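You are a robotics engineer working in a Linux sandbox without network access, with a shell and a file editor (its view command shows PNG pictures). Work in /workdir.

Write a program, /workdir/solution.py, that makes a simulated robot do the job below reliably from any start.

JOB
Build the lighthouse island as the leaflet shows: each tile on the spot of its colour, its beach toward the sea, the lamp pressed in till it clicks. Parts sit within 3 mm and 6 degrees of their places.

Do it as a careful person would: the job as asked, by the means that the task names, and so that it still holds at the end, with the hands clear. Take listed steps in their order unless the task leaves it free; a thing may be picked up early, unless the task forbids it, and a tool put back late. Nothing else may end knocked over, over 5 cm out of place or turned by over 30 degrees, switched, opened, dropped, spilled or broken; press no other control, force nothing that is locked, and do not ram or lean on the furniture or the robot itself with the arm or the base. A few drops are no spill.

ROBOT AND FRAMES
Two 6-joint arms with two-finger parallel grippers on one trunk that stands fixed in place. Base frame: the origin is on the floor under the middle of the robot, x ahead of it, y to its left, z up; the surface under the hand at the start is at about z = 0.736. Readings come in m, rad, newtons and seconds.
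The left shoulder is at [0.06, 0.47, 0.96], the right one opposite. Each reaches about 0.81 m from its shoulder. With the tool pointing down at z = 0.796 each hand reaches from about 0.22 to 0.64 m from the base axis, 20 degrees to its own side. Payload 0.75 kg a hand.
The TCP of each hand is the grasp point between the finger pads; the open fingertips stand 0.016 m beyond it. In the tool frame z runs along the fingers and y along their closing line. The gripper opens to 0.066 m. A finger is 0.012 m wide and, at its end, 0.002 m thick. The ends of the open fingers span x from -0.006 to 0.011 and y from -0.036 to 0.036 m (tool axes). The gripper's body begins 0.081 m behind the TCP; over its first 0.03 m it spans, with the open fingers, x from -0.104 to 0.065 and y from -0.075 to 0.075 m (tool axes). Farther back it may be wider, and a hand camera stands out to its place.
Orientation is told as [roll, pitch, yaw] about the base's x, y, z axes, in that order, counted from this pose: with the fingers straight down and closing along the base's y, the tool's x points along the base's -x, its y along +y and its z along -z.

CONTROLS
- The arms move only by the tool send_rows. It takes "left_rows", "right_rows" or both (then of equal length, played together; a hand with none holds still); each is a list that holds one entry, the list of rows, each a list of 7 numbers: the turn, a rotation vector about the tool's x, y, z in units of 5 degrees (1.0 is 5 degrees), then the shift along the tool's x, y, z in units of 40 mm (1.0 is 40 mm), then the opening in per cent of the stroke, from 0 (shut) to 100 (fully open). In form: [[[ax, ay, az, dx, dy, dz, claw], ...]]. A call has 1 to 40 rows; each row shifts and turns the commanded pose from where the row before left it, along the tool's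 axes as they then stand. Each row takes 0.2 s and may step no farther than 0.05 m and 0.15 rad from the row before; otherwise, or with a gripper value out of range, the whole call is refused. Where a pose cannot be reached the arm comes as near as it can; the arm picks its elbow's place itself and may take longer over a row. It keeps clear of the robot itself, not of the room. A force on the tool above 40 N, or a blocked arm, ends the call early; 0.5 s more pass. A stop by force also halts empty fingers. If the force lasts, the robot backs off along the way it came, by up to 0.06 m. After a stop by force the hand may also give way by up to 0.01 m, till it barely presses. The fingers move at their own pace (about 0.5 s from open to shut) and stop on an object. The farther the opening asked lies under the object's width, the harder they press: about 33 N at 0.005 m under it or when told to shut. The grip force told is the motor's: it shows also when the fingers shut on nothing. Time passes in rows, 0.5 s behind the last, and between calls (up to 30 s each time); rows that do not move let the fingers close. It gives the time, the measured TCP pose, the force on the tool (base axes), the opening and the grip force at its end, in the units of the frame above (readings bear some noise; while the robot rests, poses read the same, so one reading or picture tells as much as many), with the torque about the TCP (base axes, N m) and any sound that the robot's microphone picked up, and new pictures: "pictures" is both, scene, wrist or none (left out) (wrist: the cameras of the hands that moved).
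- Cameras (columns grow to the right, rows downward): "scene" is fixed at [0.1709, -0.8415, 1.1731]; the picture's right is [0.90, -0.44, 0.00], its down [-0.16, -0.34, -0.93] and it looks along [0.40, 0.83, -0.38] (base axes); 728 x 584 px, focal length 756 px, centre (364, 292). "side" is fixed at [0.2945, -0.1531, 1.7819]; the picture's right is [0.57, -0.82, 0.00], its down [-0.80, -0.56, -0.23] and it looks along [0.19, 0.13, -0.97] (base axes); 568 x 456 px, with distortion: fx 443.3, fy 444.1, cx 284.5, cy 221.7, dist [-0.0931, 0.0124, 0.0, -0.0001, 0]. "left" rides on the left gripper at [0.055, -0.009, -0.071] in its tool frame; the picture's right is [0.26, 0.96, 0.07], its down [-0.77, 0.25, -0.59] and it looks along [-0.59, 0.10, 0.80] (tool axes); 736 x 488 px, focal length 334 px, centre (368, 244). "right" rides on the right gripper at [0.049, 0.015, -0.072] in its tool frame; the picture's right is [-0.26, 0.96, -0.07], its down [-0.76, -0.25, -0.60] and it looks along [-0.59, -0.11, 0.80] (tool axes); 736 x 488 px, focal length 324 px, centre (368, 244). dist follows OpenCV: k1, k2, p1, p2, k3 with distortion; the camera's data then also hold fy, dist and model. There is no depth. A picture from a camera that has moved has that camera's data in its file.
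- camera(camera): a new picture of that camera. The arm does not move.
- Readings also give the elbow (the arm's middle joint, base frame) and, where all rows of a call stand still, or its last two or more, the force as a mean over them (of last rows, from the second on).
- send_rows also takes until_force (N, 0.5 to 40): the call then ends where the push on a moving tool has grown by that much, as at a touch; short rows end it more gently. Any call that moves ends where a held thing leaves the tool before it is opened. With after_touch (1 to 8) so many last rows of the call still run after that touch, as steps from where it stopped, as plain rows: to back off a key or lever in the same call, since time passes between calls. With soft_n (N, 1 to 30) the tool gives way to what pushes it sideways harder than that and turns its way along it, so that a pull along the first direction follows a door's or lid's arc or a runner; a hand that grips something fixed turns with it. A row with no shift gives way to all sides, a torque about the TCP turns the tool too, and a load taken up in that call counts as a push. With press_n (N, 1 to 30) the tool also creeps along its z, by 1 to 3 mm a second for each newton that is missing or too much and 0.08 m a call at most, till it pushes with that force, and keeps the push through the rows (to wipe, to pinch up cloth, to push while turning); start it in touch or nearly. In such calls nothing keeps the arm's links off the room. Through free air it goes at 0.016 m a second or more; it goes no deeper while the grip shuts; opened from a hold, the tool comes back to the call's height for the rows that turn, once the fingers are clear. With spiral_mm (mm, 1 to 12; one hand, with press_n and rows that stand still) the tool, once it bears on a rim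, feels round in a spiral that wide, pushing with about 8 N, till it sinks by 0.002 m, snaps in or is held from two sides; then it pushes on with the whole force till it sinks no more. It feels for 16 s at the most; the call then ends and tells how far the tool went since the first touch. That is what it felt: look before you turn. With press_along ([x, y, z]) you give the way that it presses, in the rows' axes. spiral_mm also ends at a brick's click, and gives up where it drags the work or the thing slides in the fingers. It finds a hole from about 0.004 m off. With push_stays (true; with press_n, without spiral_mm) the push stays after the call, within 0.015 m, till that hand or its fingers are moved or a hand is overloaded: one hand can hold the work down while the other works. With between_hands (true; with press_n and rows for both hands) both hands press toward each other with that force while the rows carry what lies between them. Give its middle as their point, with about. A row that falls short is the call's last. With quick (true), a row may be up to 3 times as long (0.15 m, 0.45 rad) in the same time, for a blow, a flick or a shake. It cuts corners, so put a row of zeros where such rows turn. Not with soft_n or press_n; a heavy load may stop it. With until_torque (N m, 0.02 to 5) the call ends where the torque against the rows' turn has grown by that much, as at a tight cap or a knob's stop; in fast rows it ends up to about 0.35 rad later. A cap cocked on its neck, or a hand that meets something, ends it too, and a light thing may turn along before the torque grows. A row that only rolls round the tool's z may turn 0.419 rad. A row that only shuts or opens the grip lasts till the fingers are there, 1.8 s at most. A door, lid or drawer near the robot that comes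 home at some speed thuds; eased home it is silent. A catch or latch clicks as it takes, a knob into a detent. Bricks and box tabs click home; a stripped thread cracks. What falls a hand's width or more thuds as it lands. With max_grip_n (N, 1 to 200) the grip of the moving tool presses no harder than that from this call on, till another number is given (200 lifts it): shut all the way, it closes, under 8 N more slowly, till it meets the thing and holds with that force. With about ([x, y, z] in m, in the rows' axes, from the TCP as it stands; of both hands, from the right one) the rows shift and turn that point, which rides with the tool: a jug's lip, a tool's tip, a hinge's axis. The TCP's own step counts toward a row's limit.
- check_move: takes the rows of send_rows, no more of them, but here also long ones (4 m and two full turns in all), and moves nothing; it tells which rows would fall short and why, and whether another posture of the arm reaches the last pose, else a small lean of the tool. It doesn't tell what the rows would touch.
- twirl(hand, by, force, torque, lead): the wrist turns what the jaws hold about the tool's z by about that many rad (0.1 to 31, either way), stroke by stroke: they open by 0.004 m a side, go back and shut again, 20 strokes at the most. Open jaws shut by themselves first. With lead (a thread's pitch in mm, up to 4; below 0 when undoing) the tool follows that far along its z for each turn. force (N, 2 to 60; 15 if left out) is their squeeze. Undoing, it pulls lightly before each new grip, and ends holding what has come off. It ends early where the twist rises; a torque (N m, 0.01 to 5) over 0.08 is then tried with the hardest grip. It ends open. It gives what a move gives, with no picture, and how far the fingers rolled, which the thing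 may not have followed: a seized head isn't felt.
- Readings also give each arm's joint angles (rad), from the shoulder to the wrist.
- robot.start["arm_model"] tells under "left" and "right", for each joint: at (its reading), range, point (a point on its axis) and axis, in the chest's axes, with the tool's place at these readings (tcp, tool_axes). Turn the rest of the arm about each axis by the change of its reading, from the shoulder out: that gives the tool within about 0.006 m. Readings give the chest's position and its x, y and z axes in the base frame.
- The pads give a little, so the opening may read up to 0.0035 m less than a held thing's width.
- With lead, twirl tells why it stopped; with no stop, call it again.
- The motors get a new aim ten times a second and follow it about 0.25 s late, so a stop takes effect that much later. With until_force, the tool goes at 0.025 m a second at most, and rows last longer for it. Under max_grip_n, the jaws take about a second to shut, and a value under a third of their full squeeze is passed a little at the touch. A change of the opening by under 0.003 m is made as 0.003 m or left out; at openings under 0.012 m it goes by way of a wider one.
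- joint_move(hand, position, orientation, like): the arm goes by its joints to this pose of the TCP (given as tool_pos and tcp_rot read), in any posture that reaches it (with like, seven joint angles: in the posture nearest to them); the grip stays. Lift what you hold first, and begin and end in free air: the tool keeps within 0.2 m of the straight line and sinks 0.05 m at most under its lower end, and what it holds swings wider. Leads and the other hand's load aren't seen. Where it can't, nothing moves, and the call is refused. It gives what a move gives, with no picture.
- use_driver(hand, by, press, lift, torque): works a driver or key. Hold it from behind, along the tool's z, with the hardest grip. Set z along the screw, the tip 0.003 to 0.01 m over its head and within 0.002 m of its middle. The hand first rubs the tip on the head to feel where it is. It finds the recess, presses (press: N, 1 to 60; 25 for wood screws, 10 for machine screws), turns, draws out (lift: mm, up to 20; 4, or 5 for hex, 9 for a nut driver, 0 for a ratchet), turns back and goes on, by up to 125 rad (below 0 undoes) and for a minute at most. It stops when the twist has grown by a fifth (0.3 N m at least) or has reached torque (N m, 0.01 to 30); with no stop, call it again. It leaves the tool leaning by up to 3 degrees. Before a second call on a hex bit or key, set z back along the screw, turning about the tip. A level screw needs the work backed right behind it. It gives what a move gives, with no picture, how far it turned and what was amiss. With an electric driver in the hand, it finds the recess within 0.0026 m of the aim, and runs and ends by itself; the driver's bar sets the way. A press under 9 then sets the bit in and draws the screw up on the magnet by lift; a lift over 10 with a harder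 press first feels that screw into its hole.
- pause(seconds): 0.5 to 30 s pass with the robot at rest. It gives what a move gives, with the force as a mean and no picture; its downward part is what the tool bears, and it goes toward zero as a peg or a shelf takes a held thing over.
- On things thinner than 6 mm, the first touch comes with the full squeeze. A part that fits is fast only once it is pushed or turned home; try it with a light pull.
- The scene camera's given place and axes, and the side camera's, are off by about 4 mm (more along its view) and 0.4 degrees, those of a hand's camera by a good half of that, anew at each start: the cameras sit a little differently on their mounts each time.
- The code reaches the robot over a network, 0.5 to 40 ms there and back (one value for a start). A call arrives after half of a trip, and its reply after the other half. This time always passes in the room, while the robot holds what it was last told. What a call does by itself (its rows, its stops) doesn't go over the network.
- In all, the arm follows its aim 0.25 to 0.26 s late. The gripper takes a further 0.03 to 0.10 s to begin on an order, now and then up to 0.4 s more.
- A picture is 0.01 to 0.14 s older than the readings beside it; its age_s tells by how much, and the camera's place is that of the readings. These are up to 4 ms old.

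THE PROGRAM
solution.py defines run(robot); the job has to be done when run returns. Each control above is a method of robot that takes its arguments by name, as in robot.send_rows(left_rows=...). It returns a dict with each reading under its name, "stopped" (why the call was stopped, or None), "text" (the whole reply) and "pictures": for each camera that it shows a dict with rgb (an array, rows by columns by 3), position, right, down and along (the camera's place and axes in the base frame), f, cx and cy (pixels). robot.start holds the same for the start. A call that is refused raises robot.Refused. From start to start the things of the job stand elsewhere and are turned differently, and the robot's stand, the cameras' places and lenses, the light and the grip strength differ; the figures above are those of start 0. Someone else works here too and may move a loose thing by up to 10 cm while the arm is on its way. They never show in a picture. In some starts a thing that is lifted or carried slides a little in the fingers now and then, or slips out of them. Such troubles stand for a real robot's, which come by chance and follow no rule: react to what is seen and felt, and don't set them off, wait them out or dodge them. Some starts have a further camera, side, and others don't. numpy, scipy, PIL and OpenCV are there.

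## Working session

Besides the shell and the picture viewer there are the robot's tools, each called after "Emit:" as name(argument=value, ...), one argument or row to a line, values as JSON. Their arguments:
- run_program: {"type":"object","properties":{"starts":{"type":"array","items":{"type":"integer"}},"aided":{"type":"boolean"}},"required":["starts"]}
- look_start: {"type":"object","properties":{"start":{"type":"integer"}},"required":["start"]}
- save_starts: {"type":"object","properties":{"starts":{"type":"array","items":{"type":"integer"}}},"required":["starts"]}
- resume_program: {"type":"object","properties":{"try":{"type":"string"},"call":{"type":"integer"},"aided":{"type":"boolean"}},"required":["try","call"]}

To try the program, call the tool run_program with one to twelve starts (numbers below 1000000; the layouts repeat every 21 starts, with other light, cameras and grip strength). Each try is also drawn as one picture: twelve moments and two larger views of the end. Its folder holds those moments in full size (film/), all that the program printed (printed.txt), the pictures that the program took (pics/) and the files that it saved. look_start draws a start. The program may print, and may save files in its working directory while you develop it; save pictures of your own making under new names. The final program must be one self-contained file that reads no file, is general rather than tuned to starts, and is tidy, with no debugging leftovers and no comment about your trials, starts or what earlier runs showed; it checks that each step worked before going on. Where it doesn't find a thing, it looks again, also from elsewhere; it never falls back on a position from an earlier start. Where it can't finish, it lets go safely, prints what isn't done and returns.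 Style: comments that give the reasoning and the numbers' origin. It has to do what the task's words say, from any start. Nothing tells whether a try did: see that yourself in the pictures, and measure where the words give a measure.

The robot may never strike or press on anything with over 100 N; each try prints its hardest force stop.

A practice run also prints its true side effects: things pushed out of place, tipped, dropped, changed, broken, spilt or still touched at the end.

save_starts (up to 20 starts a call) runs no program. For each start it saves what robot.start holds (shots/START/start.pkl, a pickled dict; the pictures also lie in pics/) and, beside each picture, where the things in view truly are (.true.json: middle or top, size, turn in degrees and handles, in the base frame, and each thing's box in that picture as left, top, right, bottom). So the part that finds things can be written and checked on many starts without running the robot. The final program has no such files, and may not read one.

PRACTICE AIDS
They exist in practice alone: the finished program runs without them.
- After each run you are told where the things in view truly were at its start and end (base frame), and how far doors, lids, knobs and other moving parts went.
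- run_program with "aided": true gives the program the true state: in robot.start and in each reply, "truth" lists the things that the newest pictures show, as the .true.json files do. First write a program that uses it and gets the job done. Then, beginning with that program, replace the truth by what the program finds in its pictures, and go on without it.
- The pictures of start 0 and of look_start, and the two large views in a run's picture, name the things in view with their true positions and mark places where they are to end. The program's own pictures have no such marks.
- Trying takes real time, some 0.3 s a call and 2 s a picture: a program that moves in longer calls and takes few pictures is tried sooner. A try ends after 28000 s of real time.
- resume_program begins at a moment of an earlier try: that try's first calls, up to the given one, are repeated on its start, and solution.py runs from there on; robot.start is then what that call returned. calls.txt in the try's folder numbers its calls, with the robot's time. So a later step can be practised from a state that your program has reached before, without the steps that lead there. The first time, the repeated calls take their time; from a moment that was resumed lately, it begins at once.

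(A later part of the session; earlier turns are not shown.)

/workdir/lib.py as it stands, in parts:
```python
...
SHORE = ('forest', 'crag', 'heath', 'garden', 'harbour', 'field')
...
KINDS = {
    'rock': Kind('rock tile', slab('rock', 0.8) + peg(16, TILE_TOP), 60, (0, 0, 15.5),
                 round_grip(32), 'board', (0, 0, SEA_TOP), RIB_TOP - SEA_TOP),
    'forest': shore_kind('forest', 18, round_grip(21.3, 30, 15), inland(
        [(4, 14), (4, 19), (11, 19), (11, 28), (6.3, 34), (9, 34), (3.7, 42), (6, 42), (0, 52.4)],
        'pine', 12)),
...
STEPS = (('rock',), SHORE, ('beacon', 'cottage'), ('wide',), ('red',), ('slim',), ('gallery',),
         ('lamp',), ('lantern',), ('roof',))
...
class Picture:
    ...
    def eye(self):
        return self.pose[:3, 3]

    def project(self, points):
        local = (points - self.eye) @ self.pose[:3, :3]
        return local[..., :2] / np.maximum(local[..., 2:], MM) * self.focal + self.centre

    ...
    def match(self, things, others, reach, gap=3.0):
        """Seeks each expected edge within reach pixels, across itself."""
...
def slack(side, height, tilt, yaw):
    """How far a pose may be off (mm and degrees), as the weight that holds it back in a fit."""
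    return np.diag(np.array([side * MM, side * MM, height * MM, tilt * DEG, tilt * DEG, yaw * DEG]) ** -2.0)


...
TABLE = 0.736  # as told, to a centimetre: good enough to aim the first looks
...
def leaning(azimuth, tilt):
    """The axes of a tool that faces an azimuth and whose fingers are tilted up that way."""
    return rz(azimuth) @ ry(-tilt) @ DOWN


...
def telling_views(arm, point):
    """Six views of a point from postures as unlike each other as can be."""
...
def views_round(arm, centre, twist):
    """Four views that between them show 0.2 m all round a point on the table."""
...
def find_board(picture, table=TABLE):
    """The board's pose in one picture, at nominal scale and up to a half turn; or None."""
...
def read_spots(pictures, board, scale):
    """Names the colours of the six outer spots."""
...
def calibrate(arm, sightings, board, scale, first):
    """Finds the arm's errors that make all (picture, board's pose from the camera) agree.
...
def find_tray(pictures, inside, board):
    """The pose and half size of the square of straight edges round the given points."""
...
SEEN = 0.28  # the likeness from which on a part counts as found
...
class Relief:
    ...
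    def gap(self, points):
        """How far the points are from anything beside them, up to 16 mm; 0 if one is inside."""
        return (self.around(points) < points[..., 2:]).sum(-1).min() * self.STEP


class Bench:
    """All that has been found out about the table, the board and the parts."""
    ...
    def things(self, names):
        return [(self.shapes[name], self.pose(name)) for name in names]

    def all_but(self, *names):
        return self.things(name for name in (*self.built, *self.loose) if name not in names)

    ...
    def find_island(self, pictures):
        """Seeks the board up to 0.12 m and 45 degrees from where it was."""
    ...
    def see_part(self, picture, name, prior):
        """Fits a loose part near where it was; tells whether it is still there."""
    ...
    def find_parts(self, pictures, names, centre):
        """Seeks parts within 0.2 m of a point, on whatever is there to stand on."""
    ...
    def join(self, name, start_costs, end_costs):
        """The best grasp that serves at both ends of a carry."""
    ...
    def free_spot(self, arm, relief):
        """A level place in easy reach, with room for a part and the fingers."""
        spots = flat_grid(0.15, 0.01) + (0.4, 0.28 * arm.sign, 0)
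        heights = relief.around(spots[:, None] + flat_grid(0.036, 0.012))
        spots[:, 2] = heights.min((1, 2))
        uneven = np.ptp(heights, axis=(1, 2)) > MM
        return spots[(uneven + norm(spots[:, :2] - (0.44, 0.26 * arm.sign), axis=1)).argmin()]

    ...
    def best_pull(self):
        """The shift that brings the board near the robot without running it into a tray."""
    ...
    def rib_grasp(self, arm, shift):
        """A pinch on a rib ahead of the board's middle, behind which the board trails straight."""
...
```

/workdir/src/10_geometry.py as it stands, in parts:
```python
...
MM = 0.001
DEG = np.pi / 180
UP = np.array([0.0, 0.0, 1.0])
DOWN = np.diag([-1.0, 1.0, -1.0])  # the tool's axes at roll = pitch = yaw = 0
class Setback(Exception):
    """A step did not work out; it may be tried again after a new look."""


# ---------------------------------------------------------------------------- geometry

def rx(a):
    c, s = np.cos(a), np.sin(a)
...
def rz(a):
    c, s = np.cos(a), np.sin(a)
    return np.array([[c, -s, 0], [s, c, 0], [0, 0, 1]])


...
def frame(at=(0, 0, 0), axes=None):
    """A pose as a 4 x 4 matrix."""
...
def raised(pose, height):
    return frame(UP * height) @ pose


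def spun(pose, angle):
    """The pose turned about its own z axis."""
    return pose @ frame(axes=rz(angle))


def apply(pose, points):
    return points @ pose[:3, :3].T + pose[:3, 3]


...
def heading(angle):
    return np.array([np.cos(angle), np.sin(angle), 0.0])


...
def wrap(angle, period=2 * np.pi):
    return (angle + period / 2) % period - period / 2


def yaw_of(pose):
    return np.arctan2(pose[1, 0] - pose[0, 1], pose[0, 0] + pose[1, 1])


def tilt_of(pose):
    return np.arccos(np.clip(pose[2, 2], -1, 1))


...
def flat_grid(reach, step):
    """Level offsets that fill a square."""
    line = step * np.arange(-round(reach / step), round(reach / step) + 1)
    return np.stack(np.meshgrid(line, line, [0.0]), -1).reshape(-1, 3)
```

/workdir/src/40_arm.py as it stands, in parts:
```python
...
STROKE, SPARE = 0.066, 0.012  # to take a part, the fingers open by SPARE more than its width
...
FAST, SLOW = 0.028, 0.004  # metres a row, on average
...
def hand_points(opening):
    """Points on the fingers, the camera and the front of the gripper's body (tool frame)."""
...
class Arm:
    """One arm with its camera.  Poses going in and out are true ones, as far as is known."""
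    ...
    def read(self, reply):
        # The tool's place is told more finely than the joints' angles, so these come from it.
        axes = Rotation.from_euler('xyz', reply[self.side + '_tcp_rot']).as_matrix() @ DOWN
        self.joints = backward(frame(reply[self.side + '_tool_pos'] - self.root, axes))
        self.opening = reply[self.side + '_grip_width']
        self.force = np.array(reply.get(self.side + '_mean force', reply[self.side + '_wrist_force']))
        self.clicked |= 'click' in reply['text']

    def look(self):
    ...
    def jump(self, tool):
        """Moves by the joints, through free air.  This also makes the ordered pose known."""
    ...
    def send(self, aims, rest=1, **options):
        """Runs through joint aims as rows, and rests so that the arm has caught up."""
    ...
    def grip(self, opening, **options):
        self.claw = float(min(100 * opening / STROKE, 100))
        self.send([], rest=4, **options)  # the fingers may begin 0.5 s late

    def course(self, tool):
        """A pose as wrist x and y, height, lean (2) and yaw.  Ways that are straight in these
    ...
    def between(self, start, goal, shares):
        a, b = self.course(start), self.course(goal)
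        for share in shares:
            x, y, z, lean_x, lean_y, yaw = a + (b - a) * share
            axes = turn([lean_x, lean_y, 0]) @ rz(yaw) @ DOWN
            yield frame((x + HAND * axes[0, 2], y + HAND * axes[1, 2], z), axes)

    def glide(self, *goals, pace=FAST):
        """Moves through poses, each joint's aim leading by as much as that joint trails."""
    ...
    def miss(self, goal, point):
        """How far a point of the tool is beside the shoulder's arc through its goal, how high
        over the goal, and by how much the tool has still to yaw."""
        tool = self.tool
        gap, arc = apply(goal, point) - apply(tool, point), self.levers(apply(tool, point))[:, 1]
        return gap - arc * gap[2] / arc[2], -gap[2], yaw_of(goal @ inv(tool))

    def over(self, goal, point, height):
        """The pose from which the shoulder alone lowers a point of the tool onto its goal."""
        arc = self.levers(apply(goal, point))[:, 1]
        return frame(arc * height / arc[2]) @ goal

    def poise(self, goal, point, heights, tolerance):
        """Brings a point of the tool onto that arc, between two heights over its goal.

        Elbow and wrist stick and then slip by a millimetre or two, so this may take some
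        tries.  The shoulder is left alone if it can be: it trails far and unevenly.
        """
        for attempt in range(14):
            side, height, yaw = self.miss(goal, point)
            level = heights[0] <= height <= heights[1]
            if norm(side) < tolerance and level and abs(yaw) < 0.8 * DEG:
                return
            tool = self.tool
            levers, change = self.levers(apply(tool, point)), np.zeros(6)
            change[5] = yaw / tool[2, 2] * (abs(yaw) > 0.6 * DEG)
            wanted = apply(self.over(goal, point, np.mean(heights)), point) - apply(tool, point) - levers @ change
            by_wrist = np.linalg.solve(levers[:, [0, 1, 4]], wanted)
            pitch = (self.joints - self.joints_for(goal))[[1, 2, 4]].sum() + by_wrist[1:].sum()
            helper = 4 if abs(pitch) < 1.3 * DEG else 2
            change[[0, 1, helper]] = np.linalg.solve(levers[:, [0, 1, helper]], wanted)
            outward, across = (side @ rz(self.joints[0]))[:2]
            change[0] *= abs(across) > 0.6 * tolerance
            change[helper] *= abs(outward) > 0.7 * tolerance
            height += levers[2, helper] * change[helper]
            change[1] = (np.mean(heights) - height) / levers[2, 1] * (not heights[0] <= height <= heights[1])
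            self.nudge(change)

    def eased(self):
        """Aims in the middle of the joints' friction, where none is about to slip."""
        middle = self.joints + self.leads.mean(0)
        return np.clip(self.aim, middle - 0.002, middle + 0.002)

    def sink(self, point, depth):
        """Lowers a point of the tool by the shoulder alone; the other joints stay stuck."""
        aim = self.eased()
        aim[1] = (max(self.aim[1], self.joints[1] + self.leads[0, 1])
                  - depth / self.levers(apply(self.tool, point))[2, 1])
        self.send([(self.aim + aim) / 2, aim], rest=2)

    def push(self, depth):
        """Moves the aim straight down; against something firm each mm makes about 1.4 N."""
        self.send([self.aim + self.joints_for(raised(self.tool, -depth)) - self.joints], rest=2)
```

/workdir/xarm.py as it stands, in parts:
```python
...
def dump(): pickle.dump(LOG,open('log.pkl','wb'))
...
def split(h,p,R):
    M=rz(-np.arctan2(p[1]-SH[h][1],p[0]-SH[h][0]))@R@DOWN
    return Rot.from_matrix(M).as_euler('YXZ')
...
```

```bash
cd /workdir && cat > src/70_job.py <<'E'
# ----------------------------------------------------------------------------- the job

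TRAY_OF = {'left': ('rock', *SHORE, 'beacon', 'cottage'),
           'right': ('wide', 'red', 'slim', 'gallery', 'lamp', 'lantern', 'roof')}
HOVER = 0.045  # from this far over a grasp the camera sees the whole part past the fingers
PEEK = 0.012  # from this far over a seat's rim it sees both the held part and the seat


class Builder:
    """Works with one arm at a time while the other waits out of the way."""

    def __init__(self, robot):
        self.robot = robot
        self.arms = {side: Arm(robot, side) for side in ('right', 'left')}
        self.arm = self.bench = None
        self.held = None  # the pose of the part in the hand, in the tool's frame

    # -- getting about

    @staticmethod
    def parking(arm):
        return frame((0.36, 0.4 * arm.sign, TABLE + 0.28), DOWN)

    def use(self, arm):
        if self.arm not in (None, arm):
            self.travel(self.parking(self.arm))
        self.arm = arm

    def travel(self, goal, load=None):
        """Up, across and down, just so high that hand and load pass over everything."""
        arm, relief = self.arm, self.bench.relief(load)
        points = hand_points(arm.opening)
        if load:
            points = np.vstack([points, apply(self.held, self.bench.shapes[load].points[::4])])
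        start = arm.tool
        for level in min(start[2, 3], goal[2, 3]) + np.arange(0, 0.3, 5 * MM):
            ends = [raised(pose, max(level - pose[2, 3], 0)) for pose in (start, goal)]
            if all(relief.gap(apply(tool, points) - 0.012 * UP) >= 0.012  # the arm sags under way
                   for tool in arm.between(*ends, np.linspace(0.03, 0.97, 40))):
                break
        arm.glide(*[end for end, pose in zip(ends, (start, goal)) if end[2, 3] > pose[2, 3]], goal)

    def look_round(self, centre, twist=0.0):
        pictures = []
        for view in views_round(self.arm, centre, twist):
            self.travel(view)
            self.arm.grip(STROKE)
            pictures.append(self.arm.look())
        return pictures

    # -- finding things

    def sight_board(self):
        """Pictures of the board from seven postures, each with the board's pose in it."""
        arm = self.arm
        for x, y, tilt in ((0.40, 0.12, 8), (0.33, 0.05, 0), (0.42, 0.2, 15)):
            arm.glide(frame((x, y * arm.sign, TABLE + 0.26), leaning(0, tilt * DEG)))
            picture = arm.look()
            board = find_board(picture)
            if board is not None:
                break
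        else:
            raise Setback('the board is not to be seen')
        sightings = [(picture, board)]
        for view in telling_views(arm, board[:3, 3] if self.bench is None else self.bench.board[:3, 3]):
            arm.glide(view)
            picture = arm.look()
            sightings.append((picture, find_board(picture)))
        return [(picture, pose) for picture, pose in sightings if pose is not None]

    def survey(self):
        """The arm in use learns its errors, and finds its tray with the parts."""
        arm, first = self.arm, self.bench is None
        sightings = self.sight_board()
        board = frame(sightings[0][1][:3, 3], rz(yaw_of(sightings[0][1]))) if first else self.bench.board
        seen = [(picture, inv(picture.pose) @ spun(pose, np.pi * (pose[:3, 0] @ board[:3, 0] < 0)))
                for picture, pose in sightings]
        board, scale = calibrate(arm, seen, board, 1.0 if first else self.bench.mm / MM, first)
        pictures = [picture for picture, _ in sightings]
        if first:
            self.bench = Bench(board, scale, read_spots(pictures, board, scale))
        bench, names = self.bench, TRAY_OF[arm.side]
        pictures += self.search(names, np.array([0.52, board[1, 3] + 0.3 * arm.sign, bench.table]))
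        bench.trays.append(find_tray(pictures, np.array([bench.loose[name][:3, 3] for name in names]),
                                     (bench.shapes['board'], board)))

    def search(self, names, centre):
        """Finds parts round a point, if need be from further sides.  Returns the pictures."""
        pictures, centre = [], np.r_[centre[:2], self.bench.table]
        for twist in (0, 35 * DEG, -35 * DEG):
            pictures += self.look_round(centre, twist)
            names = self.bench.find_parts(pictures[-4:], names, centre)
            if not names:
                return pictures
        raise Setback('not to be seen: ' + ', '.join(KINDS[name].label for name in names))

    def see_island(self, picture, others=()):
        if not self.bench.see_island(picture, others):
            raise BoardMoved('the board is not where it was')

    # -- drawing the board nearer

    def pull_board(self):
        """One pull of at most 0.15 m.  Tells whether the board is near enough."""
        bench = self.bench
        shift = bench.best_pull()
        if norm(shift) < 0.025:
            return True
        shift = shift if norm(shift) < 0.15 else 0.6 * shift
        (cost, grasp), arm = min(((bench.rib_grasp(arm, shift), arm) for arm in self.arms.values()),
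                                 key=lambda choice: choice[0][0] + 0.5 * (choice[1] is not self.arm))
        if cost == np.inf:
            return True
        self.use(arm)
        arm.grip(SPARE + 3 * MM)
        self.travel(raised(bench.board @ grasp, HOVER))
        self.see_island(arm.look())
        goal = bench.board @ grasp
        arm.glide(goal, pace=2 * SLOW)
        self.settle(goal)
        arm.grip(0)
        goal = frame(shift) @ arm.tool
        arm.glide(goal, pace=2 * SLOW)
        bench.board = frame(shift) @ bench.board
        self.let_go(SPARE, HOVER)
        self.see_island(arm.look())
        return False

    # -- handling a part

    def settle(self, goal):
        """Brings the open fingers to within about a millimetre of a pose."""
        self.arm.poise(goal, np.array([4 * MM, 0, 16 * MM]), (-1.5 * MM, 1.5 * MM), 1.3 * MM)

    def let_go(self, opening, rise):
        arm = self.arm
        arm.send([arm.eased()])  # else the arm's tension would fling a finger against the part
        arm.grip(opening)
        self.held = None
        arm.glide(raised(arm.tool, rise), pace=2 * SLOW)

    def pick(self, name):
        """Takes a loose part and lifts it clear.  Returns the plan for it."""
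        arm, bench = self.arm, self.bench
        for _ in range(4):
            plan, expected = bench.plan(arm, name), bench.loose[name]
            if plan.cost == np.inf:
                raise Setback('the %s is out of reach' % KINDS[name].label)
            arm.grip(plan.width + SPARE)
            self.travel(raised(expected @ plan.grasp, HOVER))
            if bench.see_part(arm.look(), name, slack(4, 1, 0.3, 8)):
                arm.glide(bench.loose[name] @ plan.grasp, pace=2 * SLOW)
                if bench.see_part(arm.look(), name, slack(1, 0.5, 0.3, 2)):
                    break
            self.search([name], expected[:3, 3])
        else:
            raise Setback('the %s is never where it seemed' % KINDS[name].label)
        self.settle(bench.loose[name] @ plan.grasp)
        arm.grip(0)
        self.held = inv(arm.tool) @ bench.loose[name]
        self.held[1, 3] -= apply(self.held, np.array(KINDS[name].nip) * bench.mm)[1]  # the fingers centre it
        self.check_hold(name, plan)
        arm.glide(raised(arm.tool, 0.018), pace=2 * SLOW)
        self.check_hold(name, plan)
        return plan

    def check_hold(self, name, plan):
        if not -5 * MM < self.arm.opening - plan.width < 4 * MM:  # the pads give up to 3.5 mm
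            raise Setback('the %s is not in the hand as it should be' % KINDS[name].label)

    def see_held(self, picture, name):
        """Measures how the part sits; between the pads it can slide and swivel."""
        tool = self.arm.tool
        axes = np.kron(np.eye(2), tool[:3, [2, 0, 1]])
        motion, quality = track(picture, [(self.bench.shapes[name], tool @ self.held)], self.bench.all_but(name),
                                axes @ slack(1.5, 0.3, 1.5, 3) @ axes.T, flat_grid(10 * MM, MM) @ axes[:3, :3].T)
        if quality < SEEN:
            raise Setback('the %s is not seen in the hand' % KINDS[name].label)
        self.held = inv(tool) @ motion @ tool @ self.held

    def set_down(self, name, pose):
        """Stands the held part on a level place."""
        arm = self.arm
        self.travel(raised(pose @ inv(self.held), PEEK), name)
        self.see_held(arm.look(), name)
        arm.glide(pose @ inv(self.held), pace=SLOW)
        self.press_home()
        self.bench.loose[name] = pose
        self.let_go(arm.opening + SPARE, HOVER)

    def press_home(self):
        """Pushes down by 3 mm steps, some 4 N each, till the hand no longer follows."""
        for _ in range(5):
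            before = self.arm.tool[2, 3]
            self.arm.push(3 * MM)
            if before - self.arm.tool[2, 3] < 0.8 * MM:
                return

    def engage(self, name, plan):
        """Brings the held part into the mouth of its seat.  Returns the tool's pose at the seat."""
        arm, bench = self.arm, self.bench
        depth = KINDS[name].depth * bench.mm
        goal = spun(bench.seat(name), plan.spin) @ inv(self.held)
        self.travel(raised(goal, depth + PEEK + (0.012 if name == 'lantern' else 0)), name)
        for attempt in range(7):
            self.check_hold(name, plan)
            picture = arm.look()
            self.see_held(picture, name)
            self.see_island(picture, [(bench.shapes[name], arm.tool @ self.held)])
            # Should the pictures mislead, later tries feel round the place that they show.
            astray = (attempt > 1) * 1.3 * MM * heading(attempt * 144 * DEG)
            goal = frame(astray) @ spun(bench.seat(name), plan.spin) @ inv(self.held)
            mouth, foot = raised(goal, depth), self.held[:3, 3]
            arm.glide(arm.over(mouth, foot, 3.5 * MM), pace=SLOW)
            arm.poise(mouth, foot, (MM, 6 * MM), 0.6 * MM)
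            for drop in (arm.miss(mouth, foot)[1] + 2.5 * MM, 2 * MM, 2 * MM):
                arm.sink(foot, drop)
                if arm.miss(mouth, foot)[1] < -2.5 * MM:
                    return goal
            arm.glide(raised(mouth, PEEK), pace=SLOW)
        raise Setback('the %s does not go in' % KINDS[name].label)

    def click_lamp(self):
        arm = self.arm
        for _ in range(10):
            if arm.clicked:
                return
            arm.push(3 * MM)
        if not arm.clicked:
            raise Setback('the lamp does not click')

    def place(self, name):
        """Fetches a part and sets it in.  Tells whether it sits in its seat."""
        bench = self.bench
        self.use(self.arms['left' if name in TRAY_OF['left'] else 'right'])
        arm = self.arm
        plan = self.pick(name)
        if plan.stopover is not None:
            self.set_down(name, spun(plan.stopover, plan.spin))
            return False
        arm.clicked = False
        goal = self.engage(name, plan)
        arm.glide(goal, pace=SLOW)
        self.press_home()
        if name == 'lamp':
            self.click_lamp()
        bench.loose[name] = arm.tool @ self.held
        self.let_go(plan.width + 0.8 * SPARE, 0.035)
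        return self.check_seat(name, arm.look())

    def check_seat(self, name, picture):
        bench = self.bench
        self.see_island(picture, bench.things([name]))
        if not bench.see_part(picture, name, slack(2, 2, 3, 4)):
            raise Setback('the %s is not where it was let go' % KINDS[name].label)
        seat = bench.seat(name)
        off = inv(seat) @ bench.loose[name]
        turned = 0 if name == 'lantern' or not KINDS[name].period else wrap(yaw_of(off), KINDS[name].period * DEG)
        if norm(off[:3, 3]) > 2.5 * MM or max(tilt_of(off), abs(turned)) > 5 * DEG:
            return False
        bench.built[name] = inv(bench.board) @ seat @ frame(off[:3, 3] / 2, rz(yaw_of(off)))
        del bench.loose[name]
        return True

    # -- the whole

    def recover(self, trouble, name):
        """Gets the hand empty and clear after a setback."""
        arm, bench = self.arm, self.bench
        print('setback:', trouble)
        if bench is None:
            return
        if self.held is not None and arm.opening > 5 * MM:
            arm.glide(raised(arm.tool, 0.02), pace=2 * SLOW)
            spot = bench.free_spot(arm, bench.relief(name))
            pose = frame(spot, rz(yaw_of(arm.tool @ self.held)))
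            self.travel(raised(pose @ inv(self.held), PEEK), name)
            arm.glide(pose @ inv(self.held), pace=SLOW)
            self.press_home()
            bench.loose[name] = pose
        self.let_go(arm.opening + SPARE, HOVER)
        if isinstance(trouble, BoardMoved):
            bench.find_island(self.look_round(bench.board[:3, 3]))

    def persist(self, action, name=None):
        """Repeats an action till it tells that it is done."""
        for _ in range(8):
            try:
                if action(name) if name else action():
                    return
            except (Setback, self.robot.Refused) as trouble:
                self.recover(trouble, name)
        raise Setback('eight tries were not enough')

    def build(self):
        for arm in self.arms.values():
            arm.jump(self.parking(arm))
        for arm in self.arms.values():
            self.use(arm)
            self.survey()
        self.persist(self.pull_board)
        for step in STEPS:
            for _ in step:
                # The easiest first: that makes room in the tray for those that need a stopover.
                name = min((name for name in step if name not in self.bench.built),
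                           key=lambda name: len(step) > 1 and self.bench.plan(self.arms['left'], name, False).cost)
                self.persist(self.place, name)
        self.use(None)


def run(robot):
    builder = Builder(robot)
    try:
        builder.build()
        print('The island is built.')
    except (Setback, robot.Refused) as trouble:
        print('Stopped:', trouble)
E
python - <<'E'
s=open('src/10_geometry.py').read()
s=s.replace('''new look."""
''','''new look."""


class BoardMoved(Setback):
    """The board has to be sought anew."""
''')
open('src/10_geometry.py','w').write(s)
s=open('src/40_arm.py').read()
s=s.replace('''        self.claw = float(min(100 * opening / STROKE, 100))
        self.send([], rest=4, **options)  # the fingers may begin 0.5 s late''','''        claw = float(min(100 * opening / STROKE, 100))
        if claw != self.claw:
            self.claw = claw
            self.send([], rest=4, **options)  # the fingers may begin 0.5 s late''')
s=s.replace("for attempt in range(14):","for _ in range(8):")
open('src/40_arm.py','w').write(s)
E
cat > src/x2.py <<'E'


# ======== DEBUG LAYER
import pickle,time,sys,os,traceback,builtins
np.set_printoptions(precision=1,suppress=True,linewidth=200)
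_G=dict(b=None,tap=None,n=0,out=[],tracks=[])
def print(*a):
    t=_G['tap'];_G['out'].append('%4d %4.0f '%(len(t.log)-1,t.log[-1][2]['time'])+' '.join(str(x) for x in a))
def _v(T): return np.r_[T[:3,3]*1e3,Rotation.from_matrix(T[:3,:3]).as_rotvec()/DEG]
class Tap:
    def __init__(s,r): s.r=r;s.start=r.start;s.Refused=r.Refused;s.log=[('start',{},r.start)]
    def __getattr__(s,n):
        def f(**k):
            o=getattr(s.r,n)(**k);s.log.append((n,k,o))
            odd={x:v for x,v in o.items() if not x.startswith(('left_','right_','chest','left joints allow','right joints allow')) and x not in('text','time','truth','pictures') and v is not None}
            if odd: print('!!',odd)
            return o
        return f
def _ov(p,things,others,z=2):
    im=cv2.resize(p.rgb,None,fx=z,fy=z,interpolation=cv2.INTER_CUBIC).copy()
    m=p.match(things,others,2.5)
    for q,o,w in zip(p.project(m.points),m.offsets,m.weights):
        cv2.circle(im,(int(round((q[0]+.5)*z-.5)),int(round((q[1]+.5)*z-.5))),1,(0,255,0) if w>0.4 and abs(o)<1 else (255,0,255),-1)
    return im,len(m.points)
_track=track
def track(picture,things,others,prior,shifts,**kw):
    m,q=_track(picture,things,others,prior,shifts,**kw);B=_G['b'].bench
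    nm={id(v):k for k,v in B.shapes.items()};i=len(_G['tap'].log)-1;who=sys._getframe(1).f_code.co_name
    im,n=_ov(picture,[(s,m@p) for s,p in things],others)
    cv2.imwrite('o%04d_%s.jpg'%(i,nm[id(things[0][0])]),im[:,:,::-1],[1,80])
    _G['tracks'].append(dict(i=i,who=who,side=_G['b'].arm.side,pose=picture.pose,things=[(nm[id(s)],p) for s,p in things],others=[(nm[id(s)],p) for s,p in others],prior=prior,m=m,q=q,mm=B.mm,spots=B.spots,errors=_G['b'].arm.errors))
    p=things[0][1];print('    %s %s q%.2f n%d'%(who,nm[id(things[0][0])],q,n),np.r_[((m@p)-p)[:3,3]*1e3,_v(m)[3:]])
    return m,q
def _wrap(cls,name,after=None,before=None):
    f=getattr(cls,name)
    def g(s,*a,**k):
        n=len(_G['tap'].log)
        x=before(s,*a) if before else None
        r=f(s,*a,**k)
        if after: after(s,r,len(_G['tap'].log)-n,*a)
        return r
    setattr(cls,name,g)
def _m(a,goal,pt):
    x=a.miss(goal,pt);return np.r_[(x[0]@rz(a.joints[0]))[:2]*1e3,x[1]*1e3,x[2]/DEG,tilt_of(goal@inv(a.tool))/DEG]
def _pb(a,goal,pt,*r): _G['m0']=_m(a,goal,pt);_G['goal']=goal,pt
_wrap(Arm,'poise',lambda a,r,n,goal,pt,*x:print('    poise',n,_G['m0'],'->',_m(a,goal,pt)),_pb)
for _n in ('sink','push'):
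    _wrap(Arm,_n,lambda a,r,n,*x,_n=_n:print('    %s %.1f'%(_n,x[-1]*1e3),_m(a,*_G['goal']),'lead',((a.aim-a.joints)*1e3).round().astype(int),'F',a.force,'w%.1f'%(a.opening*1e3)))
_wrap(Arm,'grip',lambda a,r,n,w:w==0 and print('    shut %.1f'%(a.opening*1e3)))
_wrap(Builder,'place',lambda b,r,n,name:print('PLACED' if r else 'NOT YET',name),lambda b,name:print('BEGIN',name))
_wrap(Builder,'pick',lambda b,r,n,name:print('  picked cost %.2f w%.1f tilt%.0f'%(r.cost,r.width*1e3,180-tilt_of(r.grasp)/DEG),'stop' if r.stopover is not None else '',_v(r.grasp@b.held)))
_wrap(Builder,'pull_board',lambda b,r,n:print('PULL',r,b.arm.side,_v(b.bench.board)))
_wrap(Builder,'survey',lambda b,r,n:print('SURVEY',b.arm.side,b.arm.errors*1e3,_v(b.bench.board),'%.4f'%(b.bench.mm*1e3)))
_wrap(Builder,'search',None,lambda b,names,c:print('  SEARCH',names))
def _cs(b,r,n,name,*x):
    B=b.bench;print('  seat',name,r,_v(inv(B.seat(name))@_G['last']))
_wrap(Bench,'see_part',lambda B,r,n,p,name,*x:(_G.update(last=B.loose[name]),r or print('    UNSEEN')))
_wrap(Builder,'check_seat',_cs)
_wrap(Builder,'build',None,lambda b:_G.update(b=b))
_run=run
def run(robot):
    t=_G['tap']=Tap(robot)
    try: _run(t)
    except Exception: print('CRASH',traceback.format_exc())
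    open('dbg.txt','w').write('\n'.join(_G['out'])+'\n')
    for n,k,o in t.log[1:]:
        for p in (o.get('pictures') or {}).values(): p['rgb']=cv2.imencode('.png',p['rgb'])[1]
    pickle.dump((t.log,_G['tracks']),open('log.pkl','wb'))
    builtins.print(_G['out'][-1][:300])
E
cat > mk.sh <<'E'
cd /workdir; cat src/[1-7]*.py > lib.py; if [ "$1" = final ]; then cp lib.py solution.py; else cat lib.py src/x2.py $1 > solution.py; fi; python -c "import solution"
E
sh mk.sh
```

```text
(no output)
```

Emit:
run_program(
  starts=[0,3,7],
  aided=true,
)

```text
start 0: the program ran to its end; ended at 1840 s after 908 calls; force stops 0; side effects: none; picture: runs/010_start0/film.png
truly, at the start (base frame, m): sea board middle [0.535, -0.037, 0.745], turned -4.0 degrees; rock tile middle [0.485, 0.155, 0.752], turned 120.0 degrees; harbour tile middle [0.596, 0.237, 0.753], turned 148.0 degrees; field tile middle [0.598, 0.128, 0.759], turned -92.0 degrees; forest tile middle [0.413, 0.317, 0.765], turned -103.0 degrees; crag tile middle [0.401, 0.247, 0.76], turned 112.0 degrees; heath tile middle [0.527, 0.31, 0.759], turned 37.0 degrees; garden tile middle [0.396, 0.159, 0.753], turned -153.0 degrees; model cottage middle [0.509, 0.245, 0.756], turned -59.0 degrees; harbour beacon middle [0.582, 0.327, 0.76], turned 15.0 degrees; wide tower storey middle [0.602, -0.423, 0.767], turned -14.0 degrees; red tower storey middle [0.573, -0.266, 0.766], turned -87.0 degrees; slim tower storey middle [0.55, -0.361, 0.764], turned 68.0 degrees; tower gallery middle [0.506, -0.418, 0.752], turned -99.0 degrees; lantern glass middle [0.491, -0.342, 0.756], turned 32.0 degrees; tower roof middle [0.476, -0.298, 0.758], turned -43.0 degrees
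truly, at the end (base frame, m): sea board middle [0.306, 0.011, 0.745], turned -3.0 degrees; rock tile middle [0.306, 0.012, 0.758], turned -123.0 degrees; harbour tile middle [0.303, -0.042, 0.76], turned -3.0 degrees; field tile middle [0.351, -0.017, 0.766], turned 57.0 degrees; forest tile middle [0.353, 0.035, 0.772], turned 117.0 degrees; crag tile middle [0.309, 0.064, 0.766], turned 177.0 degrees; heath tile middle [0.262, 0.039, 0.766], turned -123.0 degrees; garden tile middle [0.259, -0.013, 0.759], turned -63.0 degrees; model cottage middle [0.263, -0.012, 0.776], turned -63.0 degrees; harbour beacon middle [0.304, -0.038, 0.779], turned -99.0 degrees; wide tower storey middle [0.306, 0.012, 0.786], turned 82.0 degrees; red tower storey middle [0.307, 0.012, 0.827], turned -46.0 degrees; slim tower storey middle [0.307, 0.012, 0.865], turned 86.0 degrees; tower gallery middle [0.307, 0.012, 0.889], turned 89.0 degrees; lantern glass middle [0.491, -0.342, 0.756], turned 32.0 degrees; tower roof middle [0.476, -0.298, 0.758], turned -43.0 degrees
 908 1840 Stopped: eight tries were not enough

start 3: the program ran to its end; ended at 1095 s after 497 calls; force stops 0; side effects: none; picture: runs/010_start3/film.png
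truly, at the start (base frame, m): sea board middle [0.55, -0.002, 0.74], turned -173.0 degrees; rock tile middle [0.546, 0.254, 0.747], turned 69.0 degrees; harbour tile middle [0.631, 0.222, 0.749], turned 32.0 degrees; field tile middle [0.488, 0.217, 0.755], turned -51.0 degrees; forest tile middle [0.522, 0.416, 0.761], turned 96.0 degrees; crag tile middle [0.635, 0.339, 0.755], turned -125.0 degrees; heath tile middle [0.443, 0.337, 0.755], turned 100.0 degrees; garden tile middle [0.437, 0.408, 0.748], turned 42.0 degrees; model cottage middle [0.563, 0.31, 0.752], turned 3.0 degrees; harbour beacon middle [0.629, 0.388, 0.755], turned 42.0 degrees; wide tower storey middle [0.679, -0.175, 0.762], turned 27.0 degrees; red tower storey middle [0.552, -0.175, 0.761], turned 125.0 degrees; slim tower storey middle [0.683, -0.28, 0.759], turned 111.0 degrees; tower gallery middle [0.58, -0.392, 0.747], turned 75.0 degrees; lantern glass middle [0.548, -0.288, 0.751], turned 39.0 degrees; tower roof middle [0.682, -0.352, 0.753], turned 64.0 degrees
truly, at the end (base frame, m): sea board middle [0.328, 0.022, 0.74], turned -172.0 degrees; rock tile middle [0.328, 0.021, 0.754], turned 8.0 degrees; harbour tile middle [0.47, 0.248, 0.749], turned -167.0 degrees; field tile middle [0.276, 0.042, 0.762], turned -112.0 degrees; forest tile middle [0.285, -0.013, 0.768], turned -52.0 degrees; crag tile middle [0.336, -0.033, 0.762], turned 8.0 degrees; heath tile middle [0.379, 0.001, 0.762], turned 68.0 degrees; garden tile middle [0.371, 0.056, 0.755], turned 129.0 degrees; model cottage middle [0.563, 0.31, 0.752], turned 3.0 degrees; harbour beacon middle [0.47, 0.244, 0.769], turned 92.0 degrees; wide tower storey middle [0.679, -0.175, 0.762], turned 27.0 degrees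; red tower storey middle [0.552, -0.175, 0.761], turned 125.0 degrees; slim tower storey middle [0.683, -0.28, 0.759], turned 111.0 degrees; tower gallery middle [0.58, -0.392, 0.747], turned 75.0 degrees; lantern glass middle [0.548, -0.288, 0.751], turned 39.0 degrees; tower roof middle [0.682, -0.352, 0.753], turned 64.0 degrees
 497 1095 Stopped: eight tries were not enough

start 7: the program ran to its end; ended at 1690 s after 800 calls; force stops 0; side effects: none; picture: runs/010_start7/film.png
truly, at the start (base frame, m): sea board middle [0.505, -0.048, 0.749], turned -91.0 degrees; rock tile middle [0.387, 0.324, 0.756], turned 95.0 degrees; harbour tile middle [0.572, 0.148, 0.758], turned -51.0 degrees; field tile middle [0.581, 0.266, 0.764], turned -172.0 degrees; forest tile middle [0.475, 0.347, 0.771], turned 13.0 degrees; crag tile middle [0.496, 0.13, 0.765], turned -131.0 degrees; heath tile middle [0.391, 0.143, 0.764], turned 41.0 degrees; garden tile middle [0.41, 0.217, 0.757], turned 32.0 degrees; model cottage middle [0.499, 0.221, 0.761], turned 53.0 degrees; harbour beacon middle [0.574, 0.316, 0.765], turned -54.0 degrees; wide tower storey middle [0.592, -0.456, 0.772], turned -101.0 degrees; red tower storey middle [0.644, -0.31, 0.771], turned -76.0 degrees; slim tower storey middle [0.61, -0.374, 0.769], turned 101.0 degrees; tower gallery middle [0.538, -0.401, 0.756], turned -132.0 degrees; lantern glass middle [0.547, -0.348, 0.761], turned 33.0 degrees; tower roof middle [0.551, -0.29, 0.762], turned 49.0 degrees
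truly, at the end (base frame, m): sea board middle [0.312, -0.036, 0.749], turned -89.0 degrees; rock tile middle [0.312, -0.035, 0.763], turned -29.0 degrees; harbour tile middle [0.253, -0.037, 0.765], turned -89.0 degrees; field tile middle [0.283, -0.087, 0.772], turned -29.0 degrees; forest tile middle [0.342, -0.086, 0.778], turned 31.0 degrees; crag tile middle [0.371, -0.035, 0.772], turned 91.0 degrees; heath tile middle [0.341, 0.016, 0.772], turned 151.0 degrees; garden tile middle [0.282, 0.014, 0.764], turned -149.0 degrees; model cottage middle [0.285, 0.011, 0.783], turned 31.0 degrees; harbour beacon middle [0.258, -0.037, 0.787], turned 177.0 degrees; wide tower storey middle [0.311, -0.035, 0.794], turned 95.0 degrees; red tower storey middle [0.311, -0.035, 0.84], turned 12.0 degrees; slim tower storey middle [0.311, -0.036, 0.882], turned 155.0 degrees; tower gallery middle [0.408, -0.23, 0.751], turned 57.0 degrees; lantern glass middle [0.547, -0.348, 0.761], turned 33.0 degrees; tower roof middle [0.551, -0.29, 0.762], turned 49.0 degrees
 800 1690 Stopped: eight tries were not enough
```

```bash
cd /workdir; grep -E "SURVEY|PULL|PLACED|NOT YET|setback|!!|SEARCH" runs/010_start0/dbg.txt | cut -c1-130 | head -60; sed -n '/BEGIN rock/,/PLACED rock/p' runs/010_start0/dbg.txt | cut -c1-150
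```

```text
  16   33   SEARCH ('wide', 'red', 'slim', 'gallery', 'lamp', 'lantern', 'roof')
  24   53 SURVEY right [ -1.6  -3.3   1.3  22.8 -17.8 -29.9  -0.   -3.2   2.4   2.    1.7  -0.1   0.   -0.    0. ] [536.3 -32.9 73
  39   91   SEARCH ('rock', 'forest', 'crag', 'heath', 'garden', 'harbour', 'field', 'beacon', 'cottage')
  47  115 SURVEY left [-14.6   8.1  -1.4  78.8  22.9  56.1  -1.7   1.4  -1.1   0.7  -0.3  -1.    1.2  -3.2   1.3] [536.3 -32.9 736
  57  158 PULL False left [403.5  -7.5 737.4  -0.    0.5 176.9]
  67  178 PULL False left [305.9  13.5 737.4   0.    0.2 177.6]
  67  178 PULL True left [305.9  13.5 737.4   0.    0.2 177.6]
  91  220 PLACED rock
 114  262 PLACED heath
 139  300 PLACED crag
 158  332 PLACED garden
 185  378 PLACED forest
 214  429 PLACED harbour
 229  460 NOT YET field
 275  533 PLACED field
 302  583 PLACED beacon
 328  625 PLACED cottage
 356  674 PLACED wide
 381  716 PLACED red
 423  781 PLACED slim
 444  828 PLACED gallery
 449  840   SEARCH ['lamp']
 463  870   SEARCH ['lamp']
 477  901   SEARCH ['lamp']
 491  932   SEARCH ['lamp']
 500  954 setback: the lamp is never where it seemed
 507  966   SEARCH ['lamp']
 521  997   SEARCH ['lamp']
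 535 1027   SEARCH ['lamp']
 549 1058   SEARCH ['lamp']
 558 1080 setback: the lamp is never where it seemed
 565 1092   SEARCH ['lamp']
 579 1123   SEARCH ['lamp']
 593 1153   SEARCH ['lamp']
 607 1184   SEARCH ['lamp']
 616 1206 setback: the lamp is never where it seemed
 623 1218   SEARCH ['lamp']
 637 1249   SEARCH ['lamp']
 651 1279   SEARCH ['lamp']
 665 1310   SEARCH ['lamp']
 674 1332 setback: the lamp is never where it seemed
 681 1344   SEARCH ['lamp']
 695 1375   SEARCH ['lamp']
 709 1406   SEARCH ['lamp']
 723 1437   SEARCH ['lamp']
 732 1459 setback: the lamp is never where it seemed
 739 1471   SEARCH ['lamp']
 753 1502   SEARCH ['lamp']
 767 1532   SEARCH ['lamp']
 781 1563   SEARCH ['lamp']
 790 1585 setback: the lamp is never where it seemed
 797 1597   SEARCH ['lamp']
 811 1628   SEARCH ['lamp']
 825 1658   SEARCH ['lamp']
 839 1689   SEARCH ['lamp']
 848 1710 setback: the lamp is never where it seemed
 855 1723   SEARCH ['lamp']
 869 1753   SEARCH ['lamp']
 883 1784   SEARCH ['lamp']
 897 1814   SEARCH ['lamp']
  67  178 BEGIN rock
  70  186     see_part rock q0.81 n322 [ 0.6  1.2  0.4 -0.1  0.   0.1]
  72  190     see_part rock q0.75 n370 [-0.3  0.1 -0.2 -0.1  0.1  0. ]
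  72  190     poise 0 [ 1.1 -0.1  0.   0.3  0.3] -> [ 1.1 -0.1  0.   0.3  0.3]
  73  191     shut 28.1
  74  193   picked cost 0.06 w30.0 tilt10  [-0.  -0.4 -0.  -0.2 -0.1  0. ]
  76  200     see_held rock q0.55 n285 [-1.   0.2  0.   0.  -0.1 -3.9]
  76  200     see_island board q0.70 n1469 [-0.4  0.1  0.6 -0.2  0.3 -0.3]
  82  208     poise 5 [-0.8 -0.2  3.1 -0.4  0.1] -> [ 0.2  0.   3.1 -0.5  0.4]
  83  210     sink 5.6 [ 0.   0.2 -1.5 -0.4  0.8] lead [-2 -7 -4  1  3 -4] F [-2.7  5.4  2.2] w28.5
  84  211     sink 2.0 [-0.4  0.3 -1.7 -0.4  0.8] lead [-2 -4 -2  1  2 -4] F [ 0.5 -0.3  3.1] w28.5
  85  212     sink 2.0 [-0.3  0.6 -3.7 -0.4  0.9] lead [-1 -2 -5  1  6 -3] F [-1.4  1.9  2.2] w28.5
  87  215     push 3.0 [-2.   0.1 -5.4  0.3  0. ] lead [  2 -38   2   3  -7  -6] F [ 3.4 -9.   0.9] w28.5
  91  220     see_island board q0.73 n1569 [-0.1  0.3  0.8 -0.2  0.3  0. ]
  91  220     see_part rock q0.60 n322 [-0.1 -0.1  0.2 -0.2  0.1 -0. ]
  91  220   seat rock True [  0.2   0.3   1.    0.2  -0.  -60.4]
  91  220 PLACED rock
```

```bash
cd /workdir; cat > sm.py <<'E'
import sys,re
# compact per-part summary
def nums(s): return [float(x) for x in re.findall(r'-?\d+\.?\d*',s)]
for d in sys.argv[1:]:
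    print('==',d);cur='';last=None
    for l in open(d+'/dbg.txt'):
        i,t,r=l[:4],l[5:9],l[10:].strip();B=[nums(x) for x in re.findall(r'\[([^\]]*)\]',r)]
        if r.startswith('BEGIN'): cur='%s %-7s'%(i,r.split()[1]);ph=0
        elif r.startswith('see_') and cur: cur+=' %s%s'%(r[4],re.search(r'q\d\.(\d+)',r)[1])
        elif r.startswith('picked'): ph=1;cur+=' |'
        elif r.startswith('poise') and cur: cur+=' P%s'%r.split()[1]+('(%.1f,%.1f)'%tuple(B[0][:2]) if ph else '')
        elif r.startswith('sink'): cur+=' s(%.1f,%.1f,%.1f)'%tuple(B[0][:3])
        elif r.startswith('push'): cur+=' v%.1f'%B[0][2]
        elif r.startswith('seat'): cur+=' seat(%.1f,%.1f,%.1f;%.1f)'%(*B[0][:3],(B[0][3]**2+B[0][4]**2)**.5)
        elif r.startswith(('UNSEEN','SEARCH','!!')) and cur: cur+=' '+r[:60]
        elif r.startswith(('PLACED','NOT YET','setback','CRASH','Stopped')):
            print((cur+' '+(r[:70] if r[0]!='P' else 'OK'))[:330].replace('0.','.'));cur=''
E
python sm.py runs/010_start0 | head -16;python sm.py runs/010_start3 | head -12; python sm.py runs/010_start7 | head -19
```

```text
== runs/010_start0
  67 rock    p81 p75 P0 | h55 i70 P5(-.8,-.2) s(.0,.2,-1.5) s(-.4,.3,-1.7) s(-.3,.6,-3.7) v-5.4 i73 p60 seat(.2,.3,1.0;.2) OK
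  91 heath   p74 p68 P1 | h62 i67 P3(.6,1.8) s(.2,.0,-1.5) s(-.2,.1,-2.2) s(-.8,.0,-4.0) v-5.7 i69 p61 seat(.0,.4,.6;.6) OK
 114 crag    p57 p66 P1 | h64 i57 P7(1.3,-.0) s(-1.4,.4,-3.5) v-6.7 i60 p71 seat(.1,.3,.9;.4) OK
 139 garden  p63 p60 P0 | h61 i62 P2(-.3,.9) s(-.7,-.4,-3.2) v-5.8 i66 p65 seat(.5,.3,-.1;.8) OK
 158 forest  p66 p65 P2 | h51 i57 P6(-.3,.9) s(-.3,-.1,-.9) s(-.3,-.0,-1.1) s(-.5,.4,-4.5) v-5.6 i63 p55 seat(-.3,.3,.7;.1) OK
 185 harbour p80 p76 P0 | h55 i57 P4(-2.3,-1.5) s(-1.3,.7,1.1) s(-1.1,.4,.6) s(-.3,-.4,-.7) h53 i54 P1(-1.1,.1) s(.2,-.2,-1.5) s(-.5,-.2,-3.3) v-5.3 i52 p74 seat(.4,-.1,.8;.2) OK
 214 field   p54 p66 P0 | h66 v3.4 v2.9 NOT YET field
 229 field   p64 p66 P1 | h61 i52 P2(-1.3,-.4) s(-.3,-.1,-.8) s(-.2,-.1,-.8) s(-.3,-.1,-1.0) h54 i50 P5(-1.7,-.7) s(-1.5,.3,.3) s(-1.5,.4,.2) s(-.8,.1,-.5) h49 i50 P1(-2.4,-.7) s(-.8,-.1,.7) s(-.7,-.2,.7) s(.1,-.4,.2) h63 i51 P0(-.3,.2) s(-.3,.6,-1.4) s(-.3,.7,-1.5) s(-1.6,1.0,-4.1) v-5.8 i55 p87
 275 beacon  p79 p47 P0 | h80 i60 P3(.2,-.8) s(-.3,-.5,-.6) s(-.4,-.5,-.9) s(-.5,-.3,-.9) h82 i60 P1(.1,-.7) s(-.5,.3,-3.6) v-11.5 i64 p81 seat(.3,-.6,-.1;.9) OK
 302 cottage p67 p51 P3 | h53 i57 P5(1.1,-.6) s(-1.4,-.3,-1.7) s(-1.3,-.4,-5.9) v-9.6 i62 p53 seat(.6,-.1,.1;1.4) OK
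 328 wide    p66 p55 P8 | h64 i57 P1(-.3,-.7) s(-1.0,.1,-1.9) s(-.4,.1,-4.5) v-8.5 i62 p71 seat(.5,-.6,.5;.1) OK
 356 red     p68 p64 P0 | h55 i63 P8(-1.7,-.6) s(-1.0,-.0,-3.0) v-8.6 i63 p73 seat(.7,.0,.3;.2) OK
 381 slim    p56 p48 P1 | h57 i69 P6(-.9,.3) s(-2.0,.8,-1.3) s(-2.0,.8,-1.8) s(-2.3,.6,-1.6) h56 i70 P3(-1.2,1.1) s(-.8,.8,-1.7) s(-.9,.8,-1.9) s(-1.4,.8,-2.3) h53 i71 P1(.7,-.6) s(-1.2,.7,-.5) s(-1.2,.7,-1.0) s(-1.4,.3,-7.0) v-8.7 i73 p67 seat(.1,-.4,.4;.4) OK
 423 gallery p77 p74 P0 | h70 i68 P3(2.3,-.1) s(-.7,.3,-3.1) v-8.9 i68 p74 seat(-.2,.0,-.1;.6) OK
 444 lamp    p56 p34 UNSEEN SEARCH ['lamp'] p65 p37 UNSEEN SEARCH ['lamp'] p60 p38 UNSEEN SEARCH ['lamp'] p61 p41 UNSEEN SEARCH ['lamp'] setback: the lamp is never where it seemed
== runs/010_start3
  75 rock    p74 p75 P0 | h58 i69 P0(-.4,.4) s(-.5,-.2,-3.5) v-6.1 i73 p68 seat(.6,-.2,1.1;.2) OK
  92 field   p54 p70 P2 | h70 i61 P0(.4,.1) s(-.1,.2,-1.3) s(-.8,.3,-3.5) v-6.1 i68 p74 seat(.5,.1,.8;.4) OK
 112 forest  p58 p59 P0 | h55 i62 P0(.6,.2) s(-.9,-.4,-.6) s(-.9,-.6,-.9) s(-.9,-.6,-.9) h51 i62 P3(1.4,-.2) s(-1.1,.6,-.8) s(-1.2,.0,-4.2) v-6.0 i69 p52 seat(.3,.0,.7;.1) OK
 139 heath   p60 p62 P1 | h36 i54 P2(-.9,-.6) s(-.5,-.2,-4.1) v-6.5 i57 p52 seat(-.3,-.4,.5;.3) OK
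 159 garden  p51 p53 P1 | h58 i63 P3(1.3,-.6) s(.0,-.9,-1.1) s(-1.0,-.6,-3.5) v-6.1 i67 p59 seat(-.4,.0,.5;.7) OK
 183 harbour p73 p64 P0 | h28 setback: the harbour tile is not seen in the hand
 200 harbour p67 p63 P1 | h56 i53 P8(2.1,-.5) s(-1.1,-.1,-3.2) v-6.4 i56 p63 seat(-.5,.5,.7;.2) OK
 226 crag    p60 p60 P0 | h55 v-1.6 NOT YET crag
 240 crag    p58 p46 P0 | h39 i46 P8(1.0,-.4) s(.3,-.0,-2.2) s(-.4,.2,-3.7) v-5.0 i48 p69 seat(-.4,.2,1.7;.9) OK
 266 beacon  p83 p81 P0 | h84 i53 P2(-.5,.3) s(-.2,-.5,-1.2) s(-.5,-.6,-4.0) v-13.6 v-16.2 v-16.3 i52 p88 seat(-1.4,-.8,-3.5;.5) NOT YET beacon
 288 beacon  p82 p43 UNSEEN SEARCH ['beacon'] setback: not to be seen: beacon
== runs/010_start7
  72 rock    p81 p82 P1 | h62 i66 P8(2.3,.4) s(-.0,.0,-2.4) s(-1.4,.3,-5.6) v-6.5 i69 p73 seat(-.5,.3,1.0;.2) OK
  99 heath   p52 p54 P2 | h48 i55 P3(-.3,2.0) s(.5,-.4,.2) s(.4,-.3,-.2) s(.3,-.2,-.2) h46 i54 P8(-.6,.7) s(.3,1.3,1.0) s(-.0,1.4,-1.5) s(-.2,.6,-2.0) h55 i55 P3(-1.8,2.1) s(-1.1,.4,.5) s(.5,.4,-1.2) s(.5,.4,-1.3) h49 i55 P1(.5,.9) s(.5,-.4,-.7) s(.3,-.0,-1.1) s(-1.3,.5,-3.3) v-6.7 i60 p62 seat(-.4
 153 garden  p61 p50 P2 | h59 i65 P3(.5,2.3) s(.3,-.5,-1.2) s(-.5,-.3,-1.7) s(-1.1,.0,-3.8) v-6.2 i64 p59 seat(.1,.2,.9;.6) OK
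 178 crag    p62 p52 P1 | h47 i65 P8(.8,-.7) s(.9,1.4,.0) s(.8,1.1,-.7) s(-.2,.3,-4.1) v-6.0 i62 p60 seat(-.2,-.1,.5;.4) OK
 206 harbour p79 p84 P2 | h60 i55 P1(.5,.5) s(-.3,-.5,-3.5) v-6.7 i62 p69 seat(-.0,.1,.7;.2) OK
 226 field   p61 p60 P7 | h44 i66 P1(-2.1,-.9) s(-.8,.1,-.8) s(-.8,.1,-.9) s(-.7,.1,-.9) h40 i64 P4(-2.9,-.5) s(.7,-.7,-2.1) s(.1,-.4,-3.8) v-5.7 i64 p66 seat(.0,.2,1.3;.3) OK
 263 forest  p60 p63 P0 | h69 v1.0 NOT YET forest
 279 forest  p61 p55 P1 | h31 i55 P5(-.6,.5) s(-.3,-.7,-.4) s(-.3,-.8,-.3) s(-.4,-.7,-.4) h28 i52 P6(-.7,.9) s(-.5,.3,-.6) s(-.5,.3,-.6) s(-.6,.2,-.7) h28 setback: the forest tile is not seen in the hand
 320 forest  p57 p56 P0 | h33 i51 P8(.4,-1.3) s(.5,-.0,-1.4) s(-.3,-.3,-5.4) v-6.3 i76 p60 seat(-.0,.1,1.0;.1) OK
 346 beacon  p77 p59 P0 | h82 i61 P2(-.7,-.5) s(-.4,-.0,-2.4) s(-1.3,-.0,-3.3) v-13.9 i60 p65 seat(.8,.4,-.6;.1) OK
 366 cottage p70 p44 P0 | h37 i57 P1(-.7,-.3) s(.5,-.4,-1.6) s(-.0,-.4,-2.1) s(-.9,-.3,-5.8) v-11.2 i55 p66 seat(2.2,1.0,-1.8;1.4) NOT YET cottage
 387 cottage p65 p49 P1 | h34 i53 P5(-1.8,.4) s(-1.0,-.8,.0) s(-1.1,-.8,-2.7) v-11.8 v-11.9 i60 p64 seat(2.1,1.0,-1.9;1.8) NOT YET cottage
 412 cottage p65 p53 P0 | h65 i54 P2(-.8,.6) s(.2,-.5,-1.1) s(-.2,-.1,-3.1) v-1.3 i53 p81 seat(-1.7,.4,-1.4;.3) OK
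 433 wide    p48 p40 P3 | h54 i57 P1(1.9,-1.2) s(-.4,-.2,-1.2) s(-.5,.1,-3.3) v-9.4 i59 p68 seat(-.2,-.3,.7;.1) OK
 457 red     p57 p56 P8 | h57 i61 P4(.8,-.1) s(-.5,.8,-.6) s(-.4,.7,-.7) s(.2,.7,-4.5) v-9.6 i63 p74 seat(.4,-.6,.6;.1) OK
 488 slim    p47 p48 P0 | h48 i63 P2(.8,-.4) s(-.5,.0,-.4) s(-.6,.2,-4.3) v-6.3 i70 p67 seat(-.1,-.0,.8;.2) OK
 508 gallery p76 p66 P1 | h60 i65 P2(.2,-.7) s(.6,-1.2,-2.2) s(1.2,-1.1,-6.3) v-1.7 i67 p70 seat(.1,.3,-.2;.1) OK
 531 lamp    p55 p42 UNSEEN SEARCH ['lamp'] p55 p43 UNSEEN SEARCH ['lamp'] p53 p41 UNSEEN SEARCH ['lamp'] p56 p39 UNSEEN SEARCH ['lamp'] setback: the lamp is never where it seemed
```

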